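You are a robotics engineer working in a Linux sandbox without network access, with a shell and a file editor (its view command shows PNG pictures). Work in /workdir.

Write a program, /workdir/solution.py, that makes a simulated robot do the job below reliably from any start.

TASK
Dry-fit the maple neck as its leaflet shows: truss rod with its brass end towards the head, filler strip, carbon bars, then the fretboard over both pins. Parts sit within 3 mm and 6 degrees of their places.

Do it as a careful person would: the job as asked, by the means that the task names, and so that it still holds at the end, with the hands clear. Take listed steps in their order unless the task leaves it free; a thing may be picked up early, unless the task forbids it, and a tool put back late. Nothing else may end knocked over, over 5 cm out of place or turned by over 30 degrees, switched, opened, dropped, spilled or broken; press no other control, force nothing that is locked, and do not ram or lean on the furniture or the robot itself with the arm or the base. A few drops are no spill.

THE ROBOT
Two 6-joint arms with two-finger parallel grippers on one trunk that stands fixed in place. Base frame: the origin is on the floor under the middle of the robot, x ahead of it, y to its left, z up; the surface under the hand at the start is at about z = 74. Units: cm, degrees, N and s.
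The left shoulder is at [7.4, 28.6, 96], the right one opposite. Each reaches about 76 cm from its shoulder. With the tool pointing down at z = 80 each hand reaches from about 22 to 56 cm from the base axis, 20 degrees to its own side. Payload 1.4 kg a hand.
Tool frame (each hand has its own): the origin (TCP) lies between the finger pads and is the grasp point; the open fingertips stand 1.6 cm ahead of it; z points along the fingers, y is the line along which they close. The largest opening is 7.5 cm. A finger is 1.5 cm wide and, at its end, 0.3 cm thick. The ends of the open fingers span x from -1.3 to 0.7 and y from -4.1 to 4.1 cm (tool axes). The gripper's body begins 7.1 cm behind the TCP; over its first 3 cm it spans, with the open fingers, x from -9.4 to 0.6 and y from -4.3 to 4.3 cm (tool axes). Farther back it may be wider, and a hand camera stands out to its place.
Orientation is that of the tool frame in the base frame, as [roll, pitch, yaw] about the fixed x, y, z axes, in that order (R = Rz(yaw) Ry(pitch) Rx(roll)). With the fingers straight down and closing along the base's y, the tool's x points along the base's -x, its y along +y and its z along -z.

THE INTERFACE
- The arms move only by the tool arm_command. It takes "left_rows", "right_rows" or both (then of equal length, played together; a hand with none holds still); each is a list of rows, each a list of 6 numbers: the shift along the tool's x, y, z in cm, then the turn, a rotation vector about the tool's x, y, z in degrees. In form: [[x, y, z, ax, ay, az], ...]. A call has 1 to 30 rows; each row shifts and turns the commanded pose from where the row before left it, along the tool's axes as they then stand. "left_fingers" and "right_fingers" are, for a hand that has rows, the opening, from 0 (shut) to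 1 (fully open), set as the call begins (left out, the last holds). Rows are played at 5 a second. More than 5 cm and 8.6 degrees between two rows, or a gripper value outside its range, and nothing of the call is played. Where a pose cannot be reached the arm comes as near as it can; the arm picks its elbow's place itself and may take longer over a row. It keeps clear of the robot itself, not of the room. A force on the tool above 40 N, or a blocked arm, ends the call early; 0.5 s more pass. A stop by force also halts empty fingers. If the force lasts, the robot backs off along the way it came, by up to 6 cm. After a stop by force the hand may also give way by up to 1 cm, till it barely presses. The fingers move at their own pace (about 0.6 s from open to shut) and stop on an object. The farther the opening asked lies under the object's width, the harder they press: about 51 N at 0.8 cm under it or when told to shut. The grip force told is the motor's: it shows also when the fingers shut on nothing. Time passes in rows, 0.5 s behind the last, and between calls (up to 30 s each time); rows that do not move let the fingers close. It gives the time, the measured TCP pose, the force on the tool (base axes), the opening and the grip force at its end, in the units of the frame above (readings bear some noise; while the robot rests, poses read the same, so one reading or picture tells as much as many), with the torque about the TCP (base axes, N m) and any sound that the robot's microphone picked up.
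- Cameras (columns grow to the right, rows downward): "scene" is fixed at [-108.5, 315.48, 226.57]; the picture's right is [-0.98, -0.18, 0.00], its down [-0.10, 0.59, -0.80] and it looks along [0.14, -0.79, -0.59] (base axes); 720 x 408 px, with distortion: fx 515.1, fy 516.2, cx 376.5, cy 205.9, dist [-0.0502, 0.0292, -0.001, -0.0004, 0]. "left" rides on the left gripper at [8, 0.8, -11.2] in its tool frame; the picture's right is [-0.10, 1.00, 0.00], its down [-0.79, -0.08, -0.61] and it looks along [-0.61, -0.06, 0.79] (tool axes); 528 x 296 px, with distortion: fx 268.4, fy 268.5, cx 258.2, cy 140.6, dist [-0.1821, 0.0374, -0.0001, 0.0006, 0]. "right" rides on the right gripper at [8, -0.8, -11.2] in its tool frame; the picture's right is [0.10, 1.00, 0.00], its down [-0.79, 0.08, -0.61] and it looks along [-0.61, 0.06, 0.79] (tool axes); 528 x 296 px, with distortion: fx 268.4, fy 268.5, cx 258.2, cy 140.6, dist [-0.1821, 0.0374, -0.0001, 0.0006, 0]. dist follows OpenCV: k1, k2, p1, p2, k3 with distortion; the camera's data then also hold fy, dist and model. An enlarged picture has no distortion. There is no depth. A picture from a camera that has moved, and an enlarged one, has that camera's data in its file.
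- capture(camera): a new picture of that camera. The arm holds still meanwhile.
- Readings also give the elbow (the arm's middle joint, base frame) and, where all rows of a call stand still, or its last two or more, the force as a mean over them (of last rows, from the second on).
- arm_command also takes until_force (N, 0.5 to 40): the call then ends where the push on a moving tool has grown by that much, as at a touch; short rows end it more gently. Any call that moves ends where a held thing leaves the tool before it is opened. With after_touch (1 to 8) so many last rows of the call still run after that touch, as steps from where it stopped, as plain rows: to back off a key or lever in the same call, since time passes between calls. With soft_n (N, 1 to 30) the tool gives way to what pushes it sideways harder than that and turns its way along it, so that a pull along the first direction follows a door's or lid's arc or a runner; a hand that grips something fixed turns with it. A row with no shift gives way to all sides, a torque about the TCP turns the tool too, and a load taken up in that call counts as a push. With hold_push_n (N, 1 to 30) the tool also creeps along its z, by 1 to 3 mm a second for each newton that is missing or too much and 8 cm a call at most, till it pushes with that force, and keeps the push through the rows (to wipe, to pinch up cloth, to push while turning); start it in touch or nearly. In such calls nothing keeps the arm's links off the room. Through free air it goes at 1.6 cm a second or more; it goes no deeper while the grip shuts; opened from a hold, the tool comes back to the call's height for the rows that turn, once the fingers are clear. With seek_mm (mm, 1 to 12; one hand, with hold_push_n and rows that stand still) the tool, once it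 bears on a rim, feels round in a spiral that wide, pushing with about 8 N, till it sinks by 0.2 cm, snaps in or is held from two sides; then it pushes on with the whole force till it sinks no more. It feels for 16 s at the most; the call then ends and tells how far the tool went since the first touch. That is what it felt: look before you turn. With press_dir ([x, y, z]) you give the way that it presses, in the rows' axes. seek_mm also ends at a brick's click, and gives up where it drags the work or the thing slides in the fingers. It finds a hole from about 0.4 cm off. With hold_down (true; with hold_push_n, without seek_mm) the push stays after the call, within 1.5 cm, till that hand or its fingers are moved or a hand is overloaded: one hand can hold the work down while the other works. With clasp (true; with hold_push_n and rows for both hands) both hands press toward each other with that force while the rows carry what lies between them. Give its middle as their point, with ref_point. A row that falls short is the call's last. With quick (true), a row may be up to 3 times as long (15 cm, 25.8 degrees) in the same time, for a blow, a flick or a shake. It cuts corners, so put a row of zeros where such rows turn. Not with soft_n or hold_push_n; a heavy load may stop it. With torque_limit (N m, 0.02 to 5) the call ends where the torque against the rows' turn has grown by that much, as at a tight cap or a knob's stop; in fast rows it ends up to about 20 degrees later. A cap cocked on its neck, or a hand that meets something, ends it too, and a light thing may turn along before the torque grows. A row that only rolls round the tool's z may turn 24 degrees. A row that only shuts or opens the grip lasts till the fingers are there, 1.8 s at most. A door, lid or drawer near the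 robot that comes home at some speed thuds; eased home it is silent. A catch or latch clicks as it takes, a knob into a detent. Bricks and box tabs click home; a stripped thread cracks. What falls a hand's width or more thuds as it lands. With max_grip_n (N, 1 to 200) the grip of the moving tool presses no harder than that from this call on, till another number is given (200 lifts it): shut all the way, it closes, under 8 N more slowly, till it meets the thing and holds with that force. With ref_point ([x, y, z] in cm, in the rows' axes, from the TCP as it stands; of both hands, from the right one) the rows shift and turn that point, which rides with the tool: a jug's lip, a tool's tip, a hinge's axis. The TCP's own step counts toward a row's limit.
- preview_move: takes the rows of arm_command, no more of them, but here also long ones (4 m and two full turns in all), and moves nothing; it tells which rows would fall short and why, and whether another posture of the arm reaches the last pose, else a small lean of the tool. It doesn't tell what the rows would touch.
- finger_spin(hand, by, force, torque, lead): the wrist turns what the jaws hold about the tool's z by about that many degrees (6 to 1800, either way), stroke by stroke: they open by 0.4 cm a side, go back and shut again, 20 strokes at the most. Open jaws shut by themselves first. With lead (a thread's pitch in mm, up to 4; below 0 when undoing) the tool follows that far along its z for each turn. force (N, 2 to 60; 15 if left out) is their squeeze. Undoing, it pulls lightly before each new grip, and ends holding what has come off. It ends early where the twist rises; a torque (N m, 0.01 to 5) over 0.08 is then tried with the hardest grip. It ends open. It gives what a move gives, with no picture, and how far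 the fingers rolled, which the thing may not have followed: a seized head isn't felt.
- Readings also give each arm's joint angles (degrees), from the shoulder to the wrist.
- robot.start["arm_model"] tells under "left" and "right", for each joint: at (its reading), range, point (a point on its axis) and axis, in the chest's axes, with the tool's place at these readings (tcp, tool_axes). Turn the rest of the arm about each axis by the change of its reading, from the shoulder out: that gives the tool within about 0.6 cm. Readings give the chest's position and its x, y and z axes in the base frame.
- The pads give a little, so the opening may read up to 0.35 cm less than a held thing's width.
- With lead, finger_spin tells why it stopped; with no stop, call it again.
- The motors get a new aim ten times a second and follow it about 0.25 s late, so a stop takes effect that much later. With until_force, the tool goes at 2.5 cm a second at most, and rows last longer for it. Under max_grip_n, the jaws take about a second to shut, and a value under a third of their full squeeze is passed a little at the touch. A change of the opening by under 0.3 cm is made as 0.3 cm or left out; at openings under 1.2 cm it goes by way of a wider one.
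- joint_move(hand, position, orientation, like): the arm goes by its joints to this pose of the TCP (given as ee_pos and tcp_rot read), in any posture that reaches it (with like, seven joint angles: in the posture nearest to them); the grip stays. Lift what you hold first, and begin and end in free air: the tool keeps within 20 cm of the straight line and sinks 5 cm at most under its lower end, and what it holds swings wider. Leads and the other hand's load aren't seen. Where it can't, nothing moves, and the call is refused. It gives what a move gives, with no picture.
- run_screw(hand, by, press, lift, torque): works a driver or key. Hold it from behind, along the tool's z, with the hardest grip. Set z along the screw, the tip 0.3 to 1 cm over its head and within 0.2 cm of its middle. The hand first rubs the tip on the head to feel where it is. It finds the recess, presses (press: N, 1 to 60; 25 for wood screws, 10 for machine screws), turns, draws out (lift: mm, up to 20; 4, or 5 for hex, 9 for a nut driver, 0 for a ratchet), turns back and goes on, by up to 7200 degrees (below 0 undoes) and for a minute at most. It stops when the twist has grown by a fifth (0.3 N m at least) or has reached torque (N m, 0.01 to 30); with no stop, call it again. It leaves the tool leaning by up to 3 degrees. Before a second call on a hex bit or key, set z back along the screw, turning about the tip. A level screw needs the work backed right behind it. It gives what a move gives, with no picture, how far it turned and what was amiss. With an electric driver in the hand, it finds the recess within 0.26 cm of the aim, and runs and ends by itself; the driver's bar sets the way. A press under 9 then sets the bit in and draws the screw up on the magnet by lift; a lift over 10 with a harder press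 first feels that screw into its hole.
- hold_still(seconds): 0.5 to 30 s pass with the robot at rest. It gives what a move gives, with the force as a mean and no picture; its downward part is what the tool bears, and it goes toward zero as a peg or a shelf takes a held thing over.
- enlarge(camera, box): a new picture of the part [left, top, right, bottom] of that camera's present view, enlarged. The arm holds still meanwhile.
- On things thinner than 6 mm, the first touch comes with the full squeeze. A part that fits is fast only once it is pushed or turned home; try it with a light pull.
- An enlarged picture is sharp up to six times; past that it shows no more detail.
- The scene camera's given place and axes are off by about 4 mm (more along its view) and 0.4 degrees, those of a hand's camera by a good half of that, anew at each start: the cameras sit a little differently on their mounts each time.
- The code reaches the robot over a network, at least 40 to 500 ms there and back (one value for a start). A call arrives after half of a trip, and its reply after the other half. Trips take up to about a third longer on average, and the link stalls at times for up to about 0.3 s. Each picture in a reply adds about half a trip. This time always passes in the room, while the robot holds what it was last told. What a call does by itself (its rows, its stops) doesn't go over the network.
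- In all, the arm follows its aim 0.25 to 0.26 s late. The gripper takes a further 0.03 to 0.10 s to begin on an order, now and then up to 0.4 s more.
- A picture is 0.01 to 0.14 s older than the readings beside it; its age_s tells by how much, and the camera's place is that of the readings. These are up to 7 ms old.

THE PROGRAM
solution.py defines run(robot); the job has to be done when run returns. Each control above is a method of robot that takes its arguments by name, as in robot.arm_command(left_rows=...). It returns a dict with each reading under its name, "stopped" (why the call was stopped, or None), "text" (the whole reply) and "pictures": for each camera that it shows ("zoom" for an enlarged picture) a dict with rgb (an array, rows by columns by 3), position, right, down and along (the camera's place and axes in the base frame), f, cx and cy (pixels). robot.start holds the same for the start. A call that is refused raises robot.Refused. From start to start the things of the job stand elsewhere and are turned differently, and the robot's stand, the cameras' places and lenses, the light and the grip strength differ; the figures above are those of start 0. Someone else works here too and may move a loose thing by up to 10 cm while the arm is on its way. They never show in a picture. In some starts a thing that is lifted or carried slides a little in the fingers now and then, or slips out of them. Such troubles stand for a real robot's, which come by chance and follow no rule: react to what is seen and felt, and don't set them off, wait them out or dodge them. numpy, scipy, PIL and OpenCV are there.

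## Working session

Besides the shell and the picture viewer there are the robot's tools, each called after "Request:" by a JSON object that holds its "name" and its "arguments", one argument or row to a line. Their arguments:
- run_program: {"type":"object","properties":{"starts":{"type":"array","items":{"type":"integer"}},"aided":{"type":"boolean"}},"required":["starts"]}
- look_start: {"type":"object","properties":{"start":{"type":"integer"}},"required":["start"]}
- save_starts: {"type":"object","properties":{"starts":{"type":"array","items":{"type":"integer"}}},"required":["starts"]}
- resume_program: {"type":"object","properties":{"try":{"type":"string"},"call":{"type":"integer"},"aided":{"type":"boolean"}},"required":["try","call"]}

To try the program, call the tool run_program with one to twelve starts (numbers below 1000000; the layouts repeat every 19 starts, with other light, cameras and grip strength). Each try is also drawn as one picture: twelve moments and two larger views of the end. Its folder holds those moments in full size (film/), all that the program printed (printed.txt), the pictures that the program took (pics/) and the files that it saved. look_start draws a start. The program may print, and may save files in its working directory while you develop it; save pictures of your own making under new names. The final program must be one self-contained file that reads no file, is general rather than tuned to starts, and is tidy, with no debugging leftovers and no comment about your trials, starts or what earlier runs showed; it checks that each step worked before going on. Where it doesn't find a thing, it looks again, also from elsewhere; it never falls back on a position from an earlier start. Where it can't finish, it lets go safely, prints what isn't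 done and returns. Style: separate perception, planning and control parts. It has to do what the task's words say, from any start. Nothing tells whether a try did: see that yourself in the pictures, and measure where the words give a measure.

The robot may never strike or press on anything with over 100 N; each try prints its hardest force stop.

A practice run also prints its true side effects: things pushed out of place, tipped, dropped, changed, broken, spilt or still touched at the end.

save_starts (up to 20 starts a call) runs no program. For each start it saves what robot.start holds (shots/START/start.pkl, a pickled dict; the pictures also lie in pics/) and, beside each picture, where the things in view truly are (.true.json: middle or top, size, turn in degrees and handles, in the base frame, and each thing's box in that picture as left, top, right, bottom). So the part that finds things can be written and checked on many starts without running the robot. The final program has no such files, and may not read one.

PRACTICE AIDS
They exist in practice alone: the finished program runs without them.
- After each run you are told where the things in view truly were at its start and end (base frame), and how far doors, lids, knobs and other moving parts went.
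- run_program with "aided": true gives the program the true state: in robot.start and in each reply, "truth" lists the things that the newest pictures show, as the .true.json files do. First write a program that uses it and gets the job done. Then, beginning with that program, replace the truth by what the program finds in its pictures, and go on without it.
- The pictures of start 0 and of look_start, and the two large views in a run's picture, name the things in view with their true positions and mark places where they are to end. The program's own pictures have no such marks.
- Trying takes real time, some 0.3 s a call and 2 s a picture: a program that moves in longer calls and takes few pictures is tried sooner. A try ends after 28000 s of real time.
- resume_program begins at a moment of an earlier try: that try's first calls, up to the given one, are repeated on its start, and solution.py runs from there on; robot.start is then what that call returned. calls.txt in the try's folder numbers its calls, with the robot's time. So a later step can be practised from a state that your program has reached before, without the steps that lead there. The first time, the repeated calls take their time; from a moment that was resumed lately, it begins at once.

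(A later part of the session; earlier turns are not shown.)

```bash
cd /workdir; sed -n 298,332p dev/c9_job.py; cat dev/xp.py; cat dev/ds.py; cat dev/sol_drop2.py; cat dev/sol_stub.py; cat dev/harness.py
```

```text
        x, _, end, y, middle = where
        pitch = (middle - end) / (self.marks[0, 0] - self.marks[1, 0])
        shift = (*self.part.seat[:2] + (x, y), middle + pitch * self.marks[1, 0])
        return self.belief.pose(self.neck) @ frame(shift, pitch * Y_AXIS) @ frame(self.part.height * Z_AXIS)

    def posture_for(self, where, height=0):
        return self.planner.over(self.hand, self.slanted(where) @ inverse(self.belief.local(self.part)), height)

    def tips_below(self):
        """How far the lowest fingertip reaches below the part's underside."""
        half = self.belief.arms[self.hand].gap / 2
        tips = apply(inverse(self.belief.local(self.part)), [(x, y, TIP_Z) for x in TIP_X for y in (-half, half)])
        return -tips[:, 2].min() - self.part.height

    def measure(self):
        self.check_hold()
        verdicts = [self.peek(), self.watch(self.watcher, self.end, 14)]
        if ABSENT in verdicts:
            self.belief.loosen(self.part, (0.8, 0.05, 0.2, 1, 3, 0.5))
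            self.look_closely()
            verdicts = [self.peek(), self.watch(self.watcher, self.end, 14)]
        say(caller(), ''.join('-' if v is None else 'nesW'[v] for v in verdicts), self.standing().ravel())
        if not any(verdicts):
            raise Trouble(f"the {self.part.name} does not show in the fingers")

    def carry(self, where):
        """Brings the part over its place, and the watcher beside it."""
        dipped = np.subtract(where, (0, 0, 1.5, 0, 0))
        postures = np.array([self.posture_for(where, 3.5), self.posture_for(where), self.posture_for(dipped)])
        self.driver.travel(self.hand, postures[0])
        self.check_hold()
        self.post(self.watcher, self.slanted(where), self.end, postures)
        self.belief.loosen(self.part, (0.3, 0.02, 0.05, 0.5, 1.0, 0.2))
        self.look_closely()

from xs import *
import time
for i in range(0,40,5):
  d=load(i); B=d['shots'][0][0][2]
  for h in HANDS: B.arms[h].lens=d['survey'][HANDS.index(h)][1]
  P=Planner(B,B.bodies[0]); core.say=print
  for k,ov in ((1,True),(5,True),(3,False)):
    part=B.bodies[k]; part.size=SIZE[part.kind]; part.shapes=[part.shape]*2; part.set_overturned(ov)
    pose=B.pose(B.bodies[0])@frame((0,P.outward()*(9 if k==5 else -12),-1.6)); B.put(part,pose,(.1,)*6)
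    c,h,g=P.choose_grip(part,pose)
    if h is None: print('nogrip'); continue
    part.holder=h; part.anchor=inverse(g); t=time.time(); r=P.choose_pass(part)
    if r: T=B.arms[h].chain.forward(r[0])@part.anchor; print('   ',d['neck'][:2,3].round(),part.kind,h,'grip x',g[0,3].round(),'at',T[:3,3].round(),np.degrees([heading(T),roll_of(T)]).round(),'take x',r[2][0,3].round(),'seat',P.seat_cost(part,other(h),r[2][None]),round(time.time()-t,1),'s')
    part.holder=part.anchor=None
import sys,glob,pickle,copy; sys.path.insert(0,'/workdir/dev')
import numpy as np, cv2, core
from core import *
from dbg import *
np.set_printoptions(suppress=True,linewidth=170,precision=2)
core.say=core.tell=lambda *a:None
FILES=sorted(glob.glob('/tmp/ds/*.pkl'))
SH={'neck':neck_shape(),'rod':rod_shape(43.3,.62,.95),'filler':strip_shape(40.6,.6,.6),'bar':strip_shape(37,.5,.95),'board':board_shape(True)}
def load(i):
    d=pickle.load(open(FILES[i],'rb'))
    for s in d['survey']+[s for r in d['shots'] for s in r if s]:
        h,p,B=s; p.rgb=p.rgb.astype(np.float32); B.arms[h].picture=p
        for b in B.bodies: b.shape=SH[b.kind]
    return d
def desc(i,d):
    t=d['truth']; N=d['neck']; c=apply(inverse(N),np.array(t['centre'],float)); out=-np.sign(inverse(N)[1,3])
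    return f"{i} {d['kind']} x {c[0]:.0f} out {c[1]*out:.1f} z {t['centre'][2]-74:.2f} yaw {(t['yaw']-np.degrees(heading(N))+90)%180-90:.0f} tilt {t['tilt']} n{len(d['shots'])}"
if __name__=='__main__':
    if len(sys.argv)==1:
        for i in range(len(FILES)): print(desc(i,load(i)))
    else:
        ims=[]
        for i in map(int,sys.argv[1:]):
            d=load(i)
            for r in (d['shots']+[[None]*3]*3)[:3]:
                s=r[1] or r[2]; ims.append(overlay(s[1],[],.75,desc(i,d)) if s else np.zeros((10,10,3),np.uint8))
            s=d['shots'][0][0]; ims.append(overlay(s[1],[],.75,''))
        sheet(ims,4,'/workdir/v/s.png')
import sys; sys.path.insert(0,'/workdir/dev')
from harness import *
import json,os
names={'rod':'truss rod','filler':'mahogany filler strip','bar':'carbon bar','board':'slotted fretboard'}
CFG=json.load(open('/workdir/dev/drop.json'))
def job(robot):
    F=Fitter(robot); B=F.belief; D=F.driver; rng=np.random.default_rng(int(abs(robot.start['left_ee_pos'][0])*1000)+CFG['seed'])
    def truth(part,p):
        T=[t for h in HANDS for t in robot.r.capture(camera=h).get('truth',[]) if t['name']==names[part.kind]] if hasattr(robot,'r') else []
        if not T: return None
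        N=inverse(B.pose(F.neck))
        if part.kind=='bar': T=[t for t in T if not(abs(t['centre'][2]-76.9)<.06 and t['tilt']<3)] or T
        t=min(T,key=lambda t:np.hypot(*(np.array(t['centre'][:2])-p[:2]))); c=apply(N,np.array(t['centre'],float))
        return f"x {c[0]:.1f} out {c[1]*F.planner.outward():.1f} yaw {(t['yaw']-np.degrees(heading(B.pose(F.neck)))+90)%180-90:.0f} tilt {t['tilt']} z {np.subtract(t['foot_top_z'],74).round(1)}"
    plan={}
    def drop(part,how):
        h=part.holder; P=B.pose(part)
        D.fingers(h,min(part.width+.8,7.5)); D.fingers(h,0)
        tell('DROP',part.kind,how,'from z %.1f'%(P[2,3]-74),'->',truth(part,P[:3,3])); plan.pop(part.name); raise Trouble('dropped')
    lift,travel=D.lift_part,D.travel
    def lift_part(part,height):
        lift(part,height)
        if plan.get(part.name)=='lift': drop(part,'lift')
    def trav(hand,joints,opening=None):
        held=B.held(hand)
        if held and plan.get(held[0].name)=='carry':
            f=rng.uniform(.1,1); D.follow(hand,[B.joints(hand)+f*(joints-B.joints(hand))],14); drop(held[0],'carry %.1f'%f)
        travel(hand,joints,opening)
    D.lift_part,D.travel=lift_part,trav
    F.scout.find_neck(); F.ATTEMPTS=CFG['attempts']
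    for k in CFG['parts']:
        part=F.parts[k]; plan[part.name]='lift' if rng.random()<CFG['lift'] else 'carry'
        try: F.fit(part); tell('OK',part.name)
        except Trouble as e:
            tell('FAILED',part.name,e,truth(part,part.last_place if part.last_place is not None else np.zeros(3))); B.forget(part); F.stand_back()
            if CFG['stop']: break
def run(robot): main(robot,job)
import sys; sys.path.insert(0,'/workdir/dev')
from harness import *
def job(robot):
    Fitter(robot).run()
def run(robot): main(robot,job)
if __name__=='__main__': main(Replay(sys.argv[1]+'/rec.pkl'),job,'/workdir/v/dbg')
import pickle,time,os,sys,traceback
import numpy as np, cv2
import core
from core import *
from dbg import *
np.set_printoptions(suppress=True,linewidth=170,precision=2)
class Rec:
    def __init__(s,robot): s.r=robot; s.start=robot.start; s.Refused=robot.Refused; s.log=[]; s.clock=0
    def __getattr__(s,n):
        def f(**k):
            r=getattr(s.r,n)(**k); s.clock=r.get('clock',s.clock); e=dict(r)
            if 'pictures' in e: e['pictures']={c:{**p,'rgb':cv2.imencode('.png',np.asarray(p['rgb']))[1]} for c,p in e['pictures'].items()}
            s.log.append((n,k,e)); s.last=r
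            if r.get('sound') or (n=='arm_command' and any(w in r['text'] for w in('sound','short','thud'))): print('   TEXT',[l for l in r['text'].split('\n') if any(w in l for w in('sound','short','thud'))])
            return r
        return f
    def save(s): pickle.dump((dict(s.start),s.log),open('rec.pkl','wb'))
def load(path):
    st,log=pickle.load(open(path,'rb'))
    for n,k,e in log:
        for p in e.get('pictures',{}).values(): p['rgb']=cv2.imdecode(p['rgb'],1)
    return st,log
class Replay:
    def __init__(s,path): s.start,s.log=load(path); s.i=0; s.Refused=ValueError; s.clock=0
    def __getattr__(s,n):
        def f(**k):
            if s.i>=len(s.log): raise SystemExit('replay over')
            m,kk,e=s.log[s.i]; s.i+=1
            if m!=n: raise SystemExit(f'replay diverged at {s.i}: {m} vs {n}')
            s.clock=e.get('clock',s.clock); s.last=e; return e
        return f
    def save(s): pass
class Dbg: n=0; cur=None; robot=None; dir='dbg'
def flush():
    c=Dbg.cur
    if c: cv2.imwrite(f'{Dbg.dir}/{c["n"]:03d}.jpg',overlay(c['p'],c['S'],1,c['t'])); print('   pic',c['t']+c['x'])
    Dbg.cur=None
def say(*a): flush(); print('[%5.1f]'%Dbg.robot.clock,*a,flush=True)
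def tell(*a): say(*a); print('[%5.1f]'%Dbg.robot.clock,*a,file=Dbg.out)
def caller():
    f=sys._getframe(2); n=[]
    while f and f.f_code.co_name not in('run','fit'): n.append(f.f_code.co_name); f=f.f_back
    return '/'.join(x for x in n[::-1] if x!='steer')
def install(robot,d='dbg'):
    Dbg.robot=robot; Dbg.dir=d; os.makedirs(d,exist_ok=True); core.say=say; core.tell=tell; core.caller=caller
    take,match,absorb,follow=Belief.take,Belief.match,Belief.absorb,Driver.follow
    def t(s,h,data):
        flush(); p=take(s,h,data); Dbg.n+=1; Dbg.cur=dict(n=Dbg.n,p=p,S=[],t=f'{Dbg.n} {h[0]} z{p.focal[0]/268:.1f}',x=''); return p
    def m(s,h,b,*a,**k):
        r=match(s,h,b,*a,**k); c=Dbg.cur
        if c and r is not None and r.picture is c['p'] and len(c['S'])<8: c['S'].append(r); c['t']+=f' {b.kind[:4]} {r.count}/{r.quality:.2f}'+(f'/{r.end_quality:.2f}' if r.end_quality>=0 and b.kind!='neck' else '')
        return r
    def ab(s,h,b,sm):
        T0=s.relative(h,b)[0]; tool=inverse(T0)@inverse(s.mount(h)); absorb(s,h,b,sm); d=inverse(T0)@s.relative(h,b)[0]
        q=np.zeros(3) if b.holder else tool[:3,3]; e=apply(d,q)-q; w=np.degrees(turn_of(d))
        if Dbg.cur and (abs(e).max()>.12 or abs(w).max()>.35): Dbg.cur['x']+=f' |{b.name.split()[-1][:4]} {e} {w}'
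    def fo(s,h,P,speed,*a,**k):
        flush(); q0=s.belief.joints(h)
        try: return follow(s,h,P,speed,*a,**k)
        finally:
            A=s.belief.arms[h]; q=s.belief.joints(h); e=A.chain.forward(q)[:3,3]-A.chain.forward(np.array(P[-1]))[:3,3]
            if hasattr(robot,'last'): print(f'   go {h[0]} {robot.clock:.0f}s #{len(robot.log)}',A.told[:3,3].round(1),'dq',np.degrees(P[-1]-q0).round(1),'eq',np.degrees(q-P[-1]).round(1),'e',e,'F',robot.last.get(h+'_ft_force'),'gap',A.gap)
    Belief.take,Belief.match,Belief.absorb,Driver.follow=t,m,ab,fo
def main(robot,fn,d='dbg'):
    r=robot if isinstance(robot,Replay) else Rec(robot); install(r,d); t=time.time(); Dbg.out=sys.stdout
    if not isinstance(robot,Replay): sys.stdout=open('log.txt','w')
    try: fn(r)
    except BaseException as e: say(traceback.format_exc()); tb=traceback.extract_tb(e.__traceback__); tell('EXC',repr(e),[(f.name,f.lineno) for f in tb[-6:]])
    flush(); r.save(); sys.stdout.flush(); sys.stdout=Dbg.out; print('real',round(time.time()-t),'sim',r.clock,'at',time.strftime('%H:%M:%S'))
```

```bash
cd /workdir; cat dev/c1_geom.py; cat dev/c7_control.py
```

```text
import contextlib
import itertools

import cv2
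import numpy as np
from scipy.spatial import ConvexHull
from scipy.spatial.transform import Rotation

rad = np.radians
HANDS = ("left", "right")
X_AXIS, Y_AXIS, Z_AXIS = np.eye(3)


# ======================================================================================
# Geometry (cm and radians; poses are 4 x 4 matrices, twists are (shift, turn))
# ======================================================================================

CROSS = np.array([np.cross(np.eye(3), axis) for axis in np.eye(3)]).reshape(3, 9)


def skew(v):
    return (v @ CROSS).reshape(3, 3)


def rotation(vector):
    vector = np.asarray(vector, float)
    angle = np.linalg.norm(vector, axis=-1)[..., None, None]
    k = (vector @ CROSS).reshape(*vector.shape[:-1], 3, 3) / (angle + 1e-30)
    return np.eye(3) + np.sin(angle) * k + (1 - np.cos(angle)) * k @ k


def turn_of(matrix):
    return Rotation.from_matrix(matrix[..., :3, :3]).as_rotvec()


def pose_of(matrix, shift):
    pose = np.zeros((*np.broadcast_shapes(np.shape(matrix)[:-2], np.shape(shift)[:-1]), 4, 4))
    pose[..., :3, :3], pose[..., :3, 3], pose[..., 3, 3] = matrix, shift, 1
    return pose


def frame(shift=(0, 0, 0), turn=(0, 0, 0)):
    return pose_of(turn if np.ndim(turn) == 2 else rotation(turn), shift)


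def inverse(pose):
    matrix = np.swapaxes(pose[..., :3, :3], -1, -2)
    return pose_of(matrix, -(matrix @ pose[..., :3, 3:])[..., 0])


def apply(pose, points):
    shift = pose[:3, 3] if pose.ndim == 2 else pose[..., None, :3, 3]
    return np.asarray(points, float) @ np.swapaxes(pose[..., :3, :3], -1, -2) + shift


def turned_about(point, matrix):
    return pose_of(matrix, point - matrix @ point)


def adjoint(pose):
    """Maps a twist in the pose's own axes to a twist about the base's origin."""
    r = pose[:3, :3]
    return np.block([[r, skew(pose[:3, 3]) @ r], [np.zeros((3, 3)), r]])


def unit(v):
    return v / (np.linalg.norm(v, axis=-1, keepdims=True) + 1e-12)


def heading(pose):
    return np.arctan2(pose[1, 0], pose[0, 0])


def roll_of(pose):
    return np.arctan2(pose[2, 1], pose[2, 2])


class Hull:
    """A convex solid."""

    def __init__(self, corners):
        self.corners = np.asarray(corners, float)
        planes = ConvexHull(self.corners).equations
        self.planes = planes[np.unique(planes.round(5), axis=0, return_index=True)[1]]

    def blocks(self, eye, points, margin):
        """Which lines of sight from eye to the points pass within margin of the solid."""
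        start = self.planes[:, :3] @ eye + self.planes[:, 3] - margin
        rate = (points - eye) @ self.planes[:, :3].T
        at = -start / np.where(np.abs(rate) < 1e-9, 1e-9, rate)
        enter = np.where(rate < 0, at, 0).max(axis=1)
        leave = np.where(rate >= 0, at, 1).min(axis=1)
        return np.maximum(enter, 0) < np.minimum(leave, 1)

    def distance(self, points):
        """A lower bound of the points' distance; negative inside."""
        return (points @ self.planes[:, :3].T + self.planes[:, 3]).max(axis=-1)


def box(xs, ys, zs):
    return Hull([(x, y, z) for x in xs for y in ys for z in zs])


class Chain:
    """Forward and inverse kinematics of one arm. Postures and poses may come in arrays of any shape."""

    MOVING = [0, 1, 3, 4, 5, 6]
    LEVEL = rad([0, 0, 90, 0, 90, 0])  # the upper arm stands upright, and the forearm and the tool point ahead
    MASSES = np.array([0, 1.47, 0.98, 0.46, 0.4, 0.8])
    LINK_BALLS, BALLS = 12, 21          # so many spheres enclose the links, and so many the whole arm
    HAND_BALLS = np.array([(-4.5, 0, -14, 4.5), (-4.5, -3.5, -8.5, 5), (-4.5, 3.5, -8.5, 5), (3, 0, -12.5, 3),
                           (8, 0, -12, 3.2), (-1.2, -3.3, -2.5, 2.8), (-1.2, 3.3, -2.5, 2.8), (0, -3, 0.5, 1.5),
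                           (0, 3, 0.5, 1.5)])

    def __init__(self, start, hand):
        model = start["arm_model"][hand]
        chest = frame(start["chest position"], Rotation.from_matrix(np.transpose(start["chest axes"])).as_matrix())
        self.low, self.high = (rad(model["range"])[self.MOVING] + rad([3, -3])).T
        self.low[2] = max(self.low[2], rad(24))  # the elbow stays on one side of its straight position
        self.home = rad(model["at"])[self.MOVING]
        self.points = apply(chest, model["point"])[self.MOVING]
        self.axes = unit(np.array(model["axis"])[self.MOVING]) @ chest[:3, :3].T
        self.tool = chest @ frame(model["tcp"], Rotation.from_matrix(np.transpose(model["tool_axes"])).as_matrix())
        self.tool, self.points, self.axes = self.links(self.LEVEL)
        self.home = self.LEVEL

    def links(self, q):
        """The tool's pose, and a point and the direction of each joint's axis."""
        turns = rotation((q - self.home)[..., None] * self.axes)
        pose, points, axes = np.broadcast_to(np.eye(4), (*q.shape[:-1], 4, 4)), [], []
        for joint, (point, axis) in enumerate(zip(self.points, self.axes)):
            points.append(pose[..., :3, :3] @ point + pose[..., :3, 3])
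            axes.append(pose[..., :3, :3] @ axis)
            pose = pose @ turned_about(point, turns[..., joint, :, :])
        return pose @ self.tool, np.stack(points, axis=-2), np.stack(axes, axis=-2)

    def forward(self, q):
        return self.links(q)[0]

    def twists(self, q):
        """The tool's twist, about the base's origin, for each joint."""
        _, points, axes = self.links(q)
        return np.c_[np.cross(points, axes), axes].T

    def inverse(self, tool):
        """The posture for a tool pose, in closed form; NaN where the arm is too short."""
        p, axes = self.points, self.axes
        wrist = p[5] + (p[4] - p[5]) @ axes[5] * axes[5]
        upper, fore, last = (complex(*(b - a)[::2]) for a, b in ((p[1], p[2]), (p[2], p[3]), (p[3], wrist)))
        goal = tool[..., :3, :3] @ apply(inverse(self.tool), wrist) + tool[..., :3, 3] - p[0]
        yaw = np.arctan2(goal[..., 1], goal[..., 0])
        turn = rotation(-yaw[..., None] * Z_AXIS) @ tool[..., :3, :3]
        pitch, swing = np.arctan2(turn[..., 2, 2], turn[..., 0, 2]), np.arcsin(np.clip(turn[..., 1, 2], -1, 1))
        reach = (np.hypot(goal[..., 0], goal[..., 1]) + 1j * goal[..., 2] - complex(*(p[1] - p[0])[::2])
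                 - last * np.exp(1j * pitch))
        cosine = (abs(reach) ** 2 - abs(upper) ** 2 - abs(fore) ** 2) / (2 * abs(upper * fore))
        bend = np.arccos(np.where(np.abs(cosine) <= 1, cosine, np.nan))
        elbow = bend + np.angle(fore / upper)
        shoulder = np.angle((upper + fore * np.exp(-1j * elbow)) * np.conj(reach))
        roll = np.arctan2(turn[..., 1, 0], turn[..., 1, 1])
        signs = np.sign([axes[0, 2], 1, 1, 1, axes[4, 2], axes[5, 0]])
        angles = np.stack([yaw, shoulder, elbow, -pitch - shoulder - elbow, swing, roll], axis=-1)
        return self.LEVEL + signs * ((angles + np.pi) % (2 * np.pi) - np.pi)

    def room(self, q):
        """How far each joint is from its nearer limit; negative beyond it."""
        return np.nan_to_num(np.minimum(q - self.low, self.high - q), nan=-1)

    def weight_torques(self, q):
        tool, p, axes = self.links(q)
        centres = np.concatenate([(p[..., :-1, :] + p[..., 1:, :]) / 2, (2 * p[..., 5:, :] + tool[..., None, :3, 3]) / 3], -2)
        carried = np.triu(np.tile(self.MASSES, (6, 1)))
        levers = carried @ centres - carried.sum(axis=1)[:, None] * p
        return (axes * np.cross(levers, -0.0981 * Z_AXIS)).sum(axis=-1)

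    def balls(self, q):
        """Spheres (x, y, z, radius) that enclose the links, the gripper and the camera."""
        tool, p, _ = self.links(q)
        along = np.r_[np.linspace(1, 3, 11), 4]
        links = np.maximum(1 - np.abs(along[:, None] - np.arange(6)), 0) @ p
        centres = np.concatenate([links, apply(tool, self.HAND_BALLS[:, :3])], axis=-2)
        radii = np.broadcast_to(np.r_[[4.5] * self.LINK_BALLS, self.HAND_BALLS[:, 3]], centres.shape[:-1])
        return np.concatenate([centres, radii[..., None]], axis=-1)


def clearance(balls, others):
    """The least gap between each set of spheres and the other spheres."""
    others = others.reshape(-1, 4)
    squares = (balls[..., None, :3] ** 2).sum(axis=-1) + (others[:, :3] ** 2).sum(axis=1) - 2 * balls[..., :3] @ others[:, :3].T
    return (np.sqrt(np.abs(squares)) - balls[..., 3:] - others[:, 3]).min(axis=(-2, -1))


def pointing_down(facing, lean=0.0, roll=0.0):
    """A tool orientation: the camera faces this heading, the fingers lean toward it and roll round it."""
    turns = [rotation(np.multiply.outer(*pair)) for pair in ((facing, Z_AXIS), (roll, X_AXIS), (lean, -Y_AXIS))]
    return turns[0] @ turns[1] @ turns[2] @ np.diag([-1.0, 1, -1])


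def raised(pose, height):
    return frame(height * Z_AXIS) @ pose


# ======================================================================================
# Control: moving the arms and taking pictures
# ======================================================================================

class Trouble(Exception):
    """A step did not work."""


class Driver:
    LAG = rad([0.3, 0.8, 0.42, 0.4, 0.58, 0.5])      # how far friction keeps each motor behind its command
    RUN_UP = rad([0.7, 1.0, 1.0, -1.0, 0.8, 0.8])     # a joint that always arrives this way always lags alike

    def __init__(self, robot, belief, planner):
        self.robot, self.belief, self.planner = robot, belief, planner
        self.command = {hand: belief.arms[hand].motors for hand in HANDS}
        self.goal = dict(self.command)
        self.droop = {hand: np.zeros(6) for hand in HANDS}  # what is added to the goal to get there
        self.bias = {hand: np.zeros(6) for hand in HANDS}   # how far the last precise move ended from its goal

    # ---- rows

    def play(self, hand, commands, **options):
        """Sends one row for each of these commanded postures."""
        for first in range(0, len(commands), 30):
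            postures = np.array([self.command[hand], *commands[first:first + 30]])
            poses = self.belief.arms[hand].chain.forward(postures)
            steps = inverse(poses[:-1]) @ poses[1:]
            rows = np.c_[steps[:, :3, 3], np.degrees(turn_of(steps))].tolist()
            try:
                reply = self.robot.arm_command(**{hand + "_rows": rows}, **options)
            except self.robot.Refused as refusal:
                self.goal[hand] = self.belief.joints(hand)
                raise Trouble(f"a move of the {hand} arm was refused: {refusal}") from refusal
            self.belief.read(reply)
            self.command[hand] = postures[-1]
            if reply["stopped"] or "out of reach" in reply["text"]:
                self.planner.guard_gap += 0.8 * ("meet the other arm" in reply["text"])
                self.rebase(hand, reply)
                raise Trouble(f"the {hand} arm did not finish a move: {reply['stopped'] or 'out of reach'}")
        return reply

    def rebase(self, hand, reply):
        """After a move that was cut short, the command is set to where the arm is."""
        arm = self.belief.arms[hand]
        self.command[hand] = self.goal[hand] = arm.motors
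        self.droop[hand], self.bias[hand], arm.side = np.zeros((3, 6))
        self.belief.shake(hand, 0, 2)
        try:
            self.belief.read(self.robot.joint_move(hand=hand, position=reply[hand + "_ee_pos"],
                                                   orientation=reply[hand + "_tcp_rot"], like=reply[hand + "_joint angles"]))
        except self.robot.Refused:
            pass

    def follow(self, hand, postures, speed, opening=None, give=1.8):
        """Goes through the postures at about this speed (cm/s), leading each joint by its lag and its slack.

        The tool may end this far (give) from its goal, and a little farther with a load.
        """
        if np.isnan(postures).any():
            raise Trouble(f"the {hand} arm cannot reach far enough")
        arm = self.belief.arms[hand]
        commands = [self.command[hand]]
        for goal in postures:
            way = goal - self.goal[hand]
            arm.side = np.where(np.abs(way) > rad(0.04), np.sign(way), arm.side)
            end = goal + self.droop[hand] + (self.LAG + self.belief.state[arm.slack]) * arm.side
            start = commands[-1] + 0.8 * (end - way - commands[-1])  # the lead comes first, so that all joints start together
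            poses = arm.chain.forward(np.linspace(start, end, 9))
            steps = inverse(poses[:-1]) @ poses[1:]
            length = 8 * np.linalg.norm([steps[:, :3, 3], 30 * turn_of(steps)], axis=2).max()
            count = 2 + int(5 * length / speed)
            commands += list(start + np.outer(1 - np.cos(np.pi * np.arange(1, count + 1) / count), end - start) / 2)
            self.goal[hand] = goal
        options = {} if opening is None else {hand + "_fingers": opening / FULL_GAP}
        reply = self.play(hand, commands[1:] + commands[-1:], **options)
        short = inverse(arm.chain.forward(arm.motors)) @ arm.chain.forward(self.goal[hand])
        if max(np.linalg.norm(short[:3, 3]), 25 * np.linalg.norm(turn_of(short))) > give + bool(self.belief.held(hand)):
            self.rebase(hand, reply)
            raise Trouble(f"the {hand} arm was held back")

    def fingers(self, hand, opening):
        self.play(hand, [self.command[hand]] * 3, **{hand + "_fingers": opening / FULL_GAP})

    # ---- moves

    def travel(self, hand, joints, opening=None):
        """A move through free air; the other arm first gets out of the way if it has to."""
        route = self.planner.route(hand, joints)
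        if route is None and not self.belief.held(other(hand)):
            self.make_way(other(hand), np.linspace(self.belief.joints(hand), joints, 6)[2:])
            route = self.planner.route(hand, joints)
        if route is None:
            raise Trouble(f"the {hand} arm has no free way")
        self.follow(hand, route, 14, opening)

    def travel_to_any(self, hand, postures):
        """Goes to the first of these postures to which the way is free, and tells whether there was one."""
        for joints in postures[:25]:
            route = self.planner.route(hand, joints)
            if route is not None:
                self.follow(hand, route, 14, FULL_GAP)
                return True
        return False

    def make_way(self, hand, others):
        self.travel_to_any(hand, self.planner.out_of_the_way(hand, others))

    def approach(self, hand, joints, opening=None):
        """A precise move through free air, by way of a run-up. What is left of the error is made up the next time."""
        self.follow(hand, [joints - self.RUN_UP, joints], 4, opening)
        error = self.belief.joints(hand) - joints
        made_up = 0.5 * np.clip(error, -rad(1), rad(1))
        self.droop[hand] -= made_up
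        self.goal[hand], self.bias[hand] = joints + made_up, error - made_up

    def lift(self, hand, height, opening=None):
        tool = self.belief.tool(hand)
        self.follow(hand, [self.planner.over(hand, tool, height)], 4, opening)

    def lift_part(self, part, height):
        """Lifts a held part; one that lies under the trunk's beam is first drawn out from there."""
        hand, points = part.holder, apply(self.belief.pose(part), part.axis())
        tool, ahead = self.belief.tool(hand), BEAM_FRONT + 2.5 - points[:, 0].min()
        if ahead > 0 and points[:, 2].min() < BEAM.corners[:, 2].min():
            shifts = [(0, 0, 1.8), (ahead, 0, 2.2), (ahead, 0, height)]
            self.follow(hand, [self.planner.over(hand, frame(shift) @ tool, 0) for shift in shifts], 4)
        else:
            self.lift(hand, height)

    def step_by(self, hand, turns):
        """Goes through small joint turns. The arm may touch things meanwhile.

        The turns count from where each joint is; but one that was held back and is to go on keeps some of its lead.
        """
        stray, last = self.belief.joints(hand) - self.goal[hand] - self.bias[hand], turns[-1]
        pressing = (np.sign(last) == self.belief.arms[hand].side) & (stray * last < 0)
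        kept = np.where(np.abs(last) < rad(0.04), stray, pressing * np.clip(stray, -rad(1.2), rad(1.2)))
        self.goal[hand] = self.goal[hand] + stray - kept
        self.follow(hand, self.goal[hand] + np.array(turns), 2.5, give=3)

    def relax(self, hand):
        """Takes the command back to where the arm is, so that it presses on nothing."""
        self.goal[hand] = self.belief.joints(hand) - self.bias[hand]
        self.play(hand, list(np.linspace(self.command[hand], self.goal[hand] + self.droop[hand], 4)[1:]))

    # ---- pictures

    def shoot(self, control, hand, name, **options):
        try:
            return self.belief.take(hand, control(camera=hand, **options)["pictures"][name])
        except self.robot.Refused as refusal:
            raise Trouble(f"a picture of the {hand} camera was refused: {refusal}") from refusal

    def capture(self, hand):
        return self.shoot(self.robot.capture, hand, hand)

    def enlarge(self, hand, points):
        """A picture of the part of the view that holds these points; None if none of them is in view."""
        whole = self.belief.arms[hand].lens
        pixels = whole.project(apply(inverse(self.belief.camera(hand)), points))
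        pixels = pixels[whole.contains(pixels)]
        if not len(pixels):
            return None
        low, high = pixels.min(axis=0), pixels.max(axis=0)
        size = whole.size * np.clip(((high - low + 12) / whole.size).max(), 1 / 5, 0.9)
        corner = np.clip((low + high - size) / 2, 0, whole.size - size)
        return self.shoot(self.robot.enlarge, hand, "zoom", box=[int(value) for value in (*corner, *(corner + size))])
```

```bash
cd /workdir; cat dev/c8_survey.py
```

```text
# ======================================================================================
# Looking round: where the neck and the parts are
# ======================================================================================

class Scout:
    def __init__(self, belief, planner, driver, neck):
        self.belief, self.planner, self.driver, self.neck = belief, planner, driver, neck
        self.aligned = set()  # the hands whose cameras have been measured against the neck

    # ---- single pictures

    def look(self, hand, bodies=(), at=None):
        """Takes a picture, enlarged round the points at if given, and fits the neck and these bodies in it."""
        picture = self.driver.capture(hand) if at is None else self.driver.enlarge(hand, at)
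        if picture is None:
            return [None] * len(bodies)
        if hand not in self.aligned:
            self.align(self.neck_guesses(hand))
        else:
            self.sight(hand, self.neck, 0.75)
        return [None if body.fitted else self.sight(hand, body, 0.6) for body in bodies]

    def sight(self, hand, body, enough):
        """What the last picture shows of the body. If it seems to be absent, the arm's play may have jumped."""
        verdict, before = self.belief.observe(hand, body, enough), self.belief.saved()
        if verdict == ABSENT and body.holder is None and self.belief.match(hand, body).count >= 30:
            self.belief.shake(hand, 0.5, 3)
            verdict = self.belief.observe(hand, body, max(enough, 0.75))
            if verdict == ABSENT and body is not self.neck:
                self.belief.restore(before)
        return verdict

    def magnify(self, hand, body, end):
        """What an enlarged picture shows of one end of the body."""
        if self.driver.enlarge(hand, apply(self.belief.pose(body), body.end_patch(end, 8))) is None:
            return None
        return self.belief.observe(hand, body, 0.7)

    def view(self, hands, targets, bearings, distance, elevation):
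        """Brings one of these hands to where it sees the targets from such a side, and takes a picture. Gives that hand."""
        for hand in hands:
            postures = self.planner.viewpoints(hand, targets, bearings, self.belief.joints(other(hand)), distance, elevation)
            if self.driver.travel_to_any(hand, postures):
                self.look(hand)
                return hand
        return None

    def overlook(self, hands, targets, turn=0.0):
        """A view from high up on the robot's side."""
        return self.view(hands, targets, [heading(self.belief.pose(self.neck)) - self.planner.outward() * np.pi / 2 + turn], 34, 65)

    # ---- the neck

    def find_neck(self):
        """Finds the neck in pictures from high up, and with it the first measure of each arm's errors."""
        tips = {hand: [self.belief.match(hand, self.belief.arms[hand].tips)] for hand in HANDS}
        unmeasured = self.belief.saved()
        for lean, facing in ((22, 0), (22, 35), (22, -35), (8, 0), (35, 0)):
            for hand, side in (("left", 1), ("right", -1)):
                joints = self.planner.posture(hand, frame((31, 15 * side, 101), pointing_down(rad(facing), rad(lean))))
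                self.driver.travel_to_any(hand, [joints])
                self.driver.enlarge(hand, apply(self.belief.tool(hand), self.belief.arms[hand].tips.shape.points))
                tips[hand].append(self.belief.match(hand, self.belief.arms[hand].tips))
                self.driver.capture(hand)
                tips[hand].append(self.belief.match(hand, self.belief.arms[hand].tips))
            self.align([guess for hand in HANDS for guess in self.neck_guesses(hand)])
            if self.aligned and self.confirms_neck():
                break
            self.belief.restore(unmeasured)
            self.neck.anchor, self.aligned = None, set()
        else:
            raise Trouble("the neck was not found")
        for hand in HANDS:
            best = max(filter(None, tips[hand]), key=lambda samples: samples.weights.sum())
            self.belief.absorb(hand, self.belief.arms[hand].tips, best)

    def neck_guesses(self, hand):
        """Places all over the hand's last picture at which the neck's edges fit."""
        picture, camera, hidden = self.belief.arms[hand].picture, self.belief.camera(hand), self.belief.hider(hand)
        view, guesses = TopView(TABLE_Z + NECK_HEIGHT), []
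        view.add(picture, camera, hidden)
        for pose in candidates(view, "neck"):
            for turned, along in itertools.product((pose, reversed_pose(pose)), np.arange(-12, 13, 3)):
                guess = turned @ frame(along * X_AXIS)
                sight = np.r_[0.06 * (inverse(guess) @ camera)[:3, 3], 0, 0, 0]  # its distance is in doubt too
                doubt = np.diag(np.r_[1.2, 0.15, 0.3, rad([3, 3, 1])] ** 2) + np.outer(sight, sight)
                samples = fit_shape(picture, self.neck.shape, inverse(camera) @ guess, doubt, hidden)[1]
                if samples is not None and samples.quality > 0.86 and samples.end_quality > 0.6:
                    guesses.append((hand, guess, samples))
        return guesses

    def align(self, guesses):
        """Takes in the best guess of each hand that agrees with what is known of the neck."""
        for hand, guess, samples in sorted(guesses, key=lambda item: -item[2].evidence):
            if self.neck.anchor is None:
                self.belief.put(self.neck, guess, (5, 3, 0.03, 0.02, 0.02, 6))
            near = inverse(self.belief.pose(self.neck)) @ guess
            if hand not in self.aligned and near[0, 0] > 0.95 and np.hypot(*near[:2, 3]) < 10:
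                self.belief.absorb(hand, self.neck, samples)
                self.aligned.add(hand)

    def confirms_neck(self):
        """Whether both hands' cameras find the neck, and both of its ends hold up in enlarged pictures."""
        def stretch(end):
            return apply(self.belief.pose(self.neck), [(end * x, 0, 0) for x in (17, 24, 5)])

        left_end = np.sign(self.belief.pose(self.neck)[1, 0])
        for hand, end in zip(HANDS, (left_end, -left_end)):
            for turn in rad([0, 30, -30]):
                if hand not in self.aligned:
                    self.overlook([hand], stretch(end), turn)
        if len(self.aligned) < 2:
            return False
        for hands, end in zip((HANDS, HANDS[::-1]), (left_end, -left_end)):
            if not any(self.magnify(hand, self.neck, end) == WHOLE for hand in hands):
                hand = self.overlook(hands, stretch(end))
                if hand is None or self.magnify(hand, self.neck, end) != WHOLE:
                    return False
        return True

    # ---- the parts

    def find(self, part):
        """Looks for the part, from several places if need be: first where it got lost, or on its side of the neck."""
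        usual = first = 11 if part.kind == "board" else -16
        if part.last_place is not None:
            first = np.clip(self.planner.outward() * apply(inverse(self.belief.pose(self.neck)), part.last_place)[1], -18, 11)
        for outward, turn in ((first, 0), (usual + 6, 25), (usual - 6, -25), (0, 0)):
            if self.identify(part, self.survey(outward, rad(turn))):
                return
        raise Trouble(f"the {part.name} was not found")

    def survey(self, outward, turn):
        """Takes pictures from two places over the table, this far outward of the neck. Gives the hands that got there."""
        neck, y = self.belief.pose(self.neck), self.planner.outward() * outward
        stretches = [apply(neck, [(x, y + aside, -1.5) for x, aside in zip(xs, (0, 0, 0, 0, -4, 4))])
                     for xs in ((-8, -14, -22, 2, -10, -10), (14, 20, 27, 4, 16, 16))]
        views = {floor: TopView(TABLE_Z + floor + 0.6) for floor in (REST_HEIGHT, NECK_HEIGHT)}
        posted = []
        for hands, targets in zip((HANDS, HANDS[::-1]), sorted(stretches, key=lambda points: -points[0, 1])):
            hand = self.overlook(hands, targets, turn)
            posted.append(hand)
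            for view in views.values() if hand else ():
                view.add(self.belief.arms[hand].picture, self.belief.camera(hand), self.belief.hider(hand))
        for hand in HANDS:
            if hand not in posted:
                self.look(hand)
        return views

    def places(self, part, views):
        """Poses at which the views may show the part. Only one that has been disturbed may lie on the neck or its jig."""
        neck = self.belief.pose(self.neck)
        kind = "fallen board" if part.kind == "board" and part.disturbed else part.kind
        for floor in (REST_HEIGHT, NECK_HEIGHT)[:1 + part.disturbed]:
            for pose in candidates(views[floor], kind, neck[:3, 0]):
                x, y, _ = np.abs(apply(inverse(neck) @ pose, part.axis())).T
                share = np.mean((x < NECK_LENGTH / 2) & (y < JIG_HALF_WIDTH + 0.6))
                if (share > 0 if floor == NECK_HEIGHT else share < 0.3 or part.disturbed):
                    pose[2, 3] = TABLE_Z + floor + part.height
                    yield pose

    def identify(self, part, views):
        """Takes the best place in the views that closer pictures bear out, if any."""
        doubt = (0.6, 0.5, 0.3, 10, 0.5, 1) if part.disturbed else (0.6, 0.35, 0.03, 0.5, 0.05, 1)
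        rated = []
        for pose in self.places(part, views):
            self.belief.put(part, pose, doubt)
            matches = [(hand, self.belief.match(hand, part)) for hand in HANDS]
            matches = [(hand, samples) for hand, samples in matches if samples is not None and samples.quality > 0.6]
            if matches or part.disturbed:
                score = sum(samples.evidence for _, samples in matches)
                score -= 0 if part.last_place is None else 3 * np.linalg.norm(pose[:2, 3] - part.last_place[:2])
                rated.append((score, pose, matches))
        say('candidates', [(round(float(score), 1), pose[:3, 3].round(1)) for score, pose, *_ in rated])
        for _, pose, matches in sorted(rated, key=lambda item: -item[0])[:3]:
            self.belief.put(part, pose, doubt)
            if self.examine(part) if part.disturbed else self.confirms(part, *max(matches, key=lambda match: match[1].evidence)):
                return True
            part.set_overturned(False)
        part.anchor = None
        return False

    def confirms(self, part, hand, samples):
        """Takes in these matches if enlarged pictures of the part's ends bear them out."""
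        before = self.belief.saved()
        self.belief.absorb(hand, part, samples)
        ends = [{self.magnify(hand, part, end) for hand in HANDS} - {None, SIDES} for end in (-1, 1)]
        say('ends', ends)
        if any(ends) and all(WHOLE in verdicts for verdicts in ends if verdicts):
            return True
        self.belief.restore(before)
        return False

    def nearest_hands(self, point):
        return sorted(HANDS, key=lambda hand: np.linalg.norm(self.belief.arms[hand].chain.points[0] - point))

    def section_of(self, part):
        """Looks at a fallen part from the near side, from above and from the far side. Gives its middle's pose."""
        belief, pose = self.belief, self.belief.pose(part)
        targets, far = apply(pose, np.outer((0, 7, -7, 10, -10), X_AXIS)), -np.sign(inverse(pose)[1, 3])
        sections = [CrossSection(part, frame((*target[:2], TABLE_Z), heading(pose) * Z_AXIS)) for target in targets[[2, 1]]]
        for bearings, elevation in (([-90], 35), ([-90], 70), ([60, 120], 60)):
            hand = self.view(self.nearest_hands(targets[0]), targets, heading(pose) + far * rad(bearings), 24, elevation)
            table = table_colour(np.log(belief.arms[hand].picture.rgb[::2, ::2] + 10)) if hand else None
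            for section in sections if table is not None else ():
                picture = self.driver.enlarge(hand, section.points(section.places[50::50, [0, -1]].ravel(), [[-2], [2]]).reshape(-1, 3))
                if picture is not None:
                    section.add(picture, belief.camera(hand), belief.hider(hand, [self.neck]), table)
        for section in sections:
            section.keep_out_of(self.neck.shape.solids, belief.pose(self.neck))
        return sections[0].joined(sections[1])

    def examine(self, part):
        """Finds out how a part that may have fallen lies, and tells whether its ends bear that out."""
        belief, middle, verdicts = self.belief, self.section_of(part), []
        ways = attitudes(part, middle)
        for end in (-1, 1):
            targets = apply(middle, end * (part.length / 2 - np.array([[1], [-2], [-4], [6], [11]])) * X_AXIS)
            hand = self.view(self.nearest_hands(targets[0]), targets, heading(middle) + (end < 0) * np.pi + rad([60, -60]), 23, 55)
            if hand is None:
                continue
            shots = [belief.arms[hand].picture, self.driver.enlarge(hand, apply(middle, part.end_patch(end, 10)))]
            if not verdicts:
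                self.choose_attitude(part, ways, hand, shots)
            verdicts.append([belief.observe(hand, part, 0.6) for _ in belief.recall(hand, shots)][-1])
        say('examined', verdicts, part.overturned, belief.pose(part)[:3, 3], round(np.degrees(roll_of(belief.pose(part)))))
        return WHOLE in verdicts and ABSENT not in verdicts

    def choose_attitude(self, part, ways, hand, shots):
        """Puts the part down in the one of these ways that fits the hand's pictures best."""
        belief, before, scores = self.belief, self.belief.saved(), []

        def put(overturned, middle):
            belief.restore(before)
            part.set_overturned(overturned)
            belief.put(part, middle @ frame(part.height / 2 * Z_AXIS), (1, 0.1 + 0.03 * part.width, 0.1 + 0.05 * part.width, 4, 0.8, 0.6))

        for way in ways:
            put(*way)
            for _ in belief.recall(hand, shots):
                belief.observe(hand, part, 0.6)
            scores.append(sum(samples.evidence for samples in filter(None, [belief.match(hand, part) for _ in belief.recall(hand, shots)])))
        say('   attitudes', np.round(scores, 1))
        put(*ways[np.argmax(scores)])

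    def shows_brass(self, hand, rod, end):
        """Whether the hand's last picture shows brass beyond the steel at this end of the rod; None if wood is in the way."""
        picture = self.belief.arms[hand].picture
        x, z = grid(SLEEVE_X + end * (NUT_X - SLEEVE_X + np.linspace(-0.6, 0.6, 5)), np.linspace(-0.8, -0.1, 8))
        points = np.c_[x, 0 * x, z] + np.array([-2.5, 0, 2.5])[:, None, None] * Y_AXIS
        pixels = picture.project(apply(inverse(self.belief.camera(hand)) @ self.belief.pose(rod), points))
        left, middle, right = np.percentile(np.log(picture.colours(pixels) + 10) @ YELLOWER, 70, axis=1)
        table = np.percentile(np.log(picture.rgb[::4, ::4] + 10) @ YELLOWER, 30)
        say('brass', end, np.array([left, middle, right, table]))
        return True if middle > min(left, right) + 0.3 else False if middle < table + 0.25 else None

    # ---- strips in their channels, by the hand's last picture

    def neck_colours(self, hand, xs, ys, z):
        """The colours at a grid of points in the neck's axes, and for each x whether its points are in sight."""
        x, y = grid(xs, ys)
        points = apply(inverse(self.belief.camera(hand)) @ self.belief.pose(self.neck), np.c_[x, y, 0 * x + z])
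        picture = self.belief.arms[hand].picture
        pixels = picture.project(points)
        seen = picture.contains(pixels, 2) & ~self.belief.hider(hand)(points)
        return picture.colours(pixels).reshape(len(xs), -1, 3), seen.reshape(len(xs), -1).all(axis=1)

    def channel_tint(self, hand, strip, aside=0.0):
        """The log colour in the strip's channel, this far beside its middle, as against the wood on both sides."""
        colours, seen = self.neck_colours(hand, np.arange(-17, 17.1, 0.5), strip.seat[1] + np.array([aside, -0.69, 0.69]), 0)
        return np.median([1, -0.5, -0.5] @ np.log(colours[seen] + 3), axis=0) if seen.sum() >= 5 else np.zeros(3)

    def shows_in_channel(self, hand, strip):
        red, green, blue = self.channel_tint(hand, strip)
        say('   colour', hand[0], np.round([red - green, blue - red], 2))
        return red - green > 0.31 if strip.kind == "filler" else blue - red > 0.1

    def lies_flush(self, hand, strip):
        """A strip that stands out hides one rim of its channel. The rod lies so deep that the far wall shows over it."""
        _, y, z = (inverse(self.belief.pose(self.neck)) @ self.belief.camera(hand))[:3, 3]
        red, _, blue = self.channel_tint(hand, strip, -0.2 * np.sign(y))
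        say('far wall', strip.kind, round(blue - red, 2), round(y / z, 2))
        if strip.kind == "rod" and abs(y) > 0.45 * z and blue - red > 0.8:
            return False
        samples = self.belief.match(hand, self.neck)
        if samples is None:
            return True
        aside = samples.shape.points[samples.index, 1] - strip.seat[1]
        rims = [samples.matched(samples.long & (np.abs(side * aside - 0.33) < 0.1)) for side in (-1, 1)]
        say('rims', rims)
        return not any(rim < 0.6 for rim in rims)

    def slide_in_channel(self, hand, filler, end):
        """How far the filler has slid toward the head, by where its red stops at this end; NaN if that does not show."""
        slides = np.arange(-1.5, 2, 0.02)
        colours, seen = self.neck_colours(hand, filler.seat[0] + end * filler.length / 2 + slides, (-0.15, 0, 0.15), filler.seat[2])
        red = colours.mean(axis=1) @ REDDER
        falls = end * (red[:-6] - red[6:]) * seen[:-6] * seen[6:]
        say('slide', end, 'at %.2f fall %.1f of %.1f second %.1f' % (slides[3 + falls.argmax()], falls.max(), red.max(), falls[np.abs(np.arange(len(falls)) - falls.argmax()) > 10].max()), seen.mean())
        return slides[3 + falls.argmax()] if seen[np.abs(slides) < 0.7].all() and falls.max() > 3 else np.nan
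```

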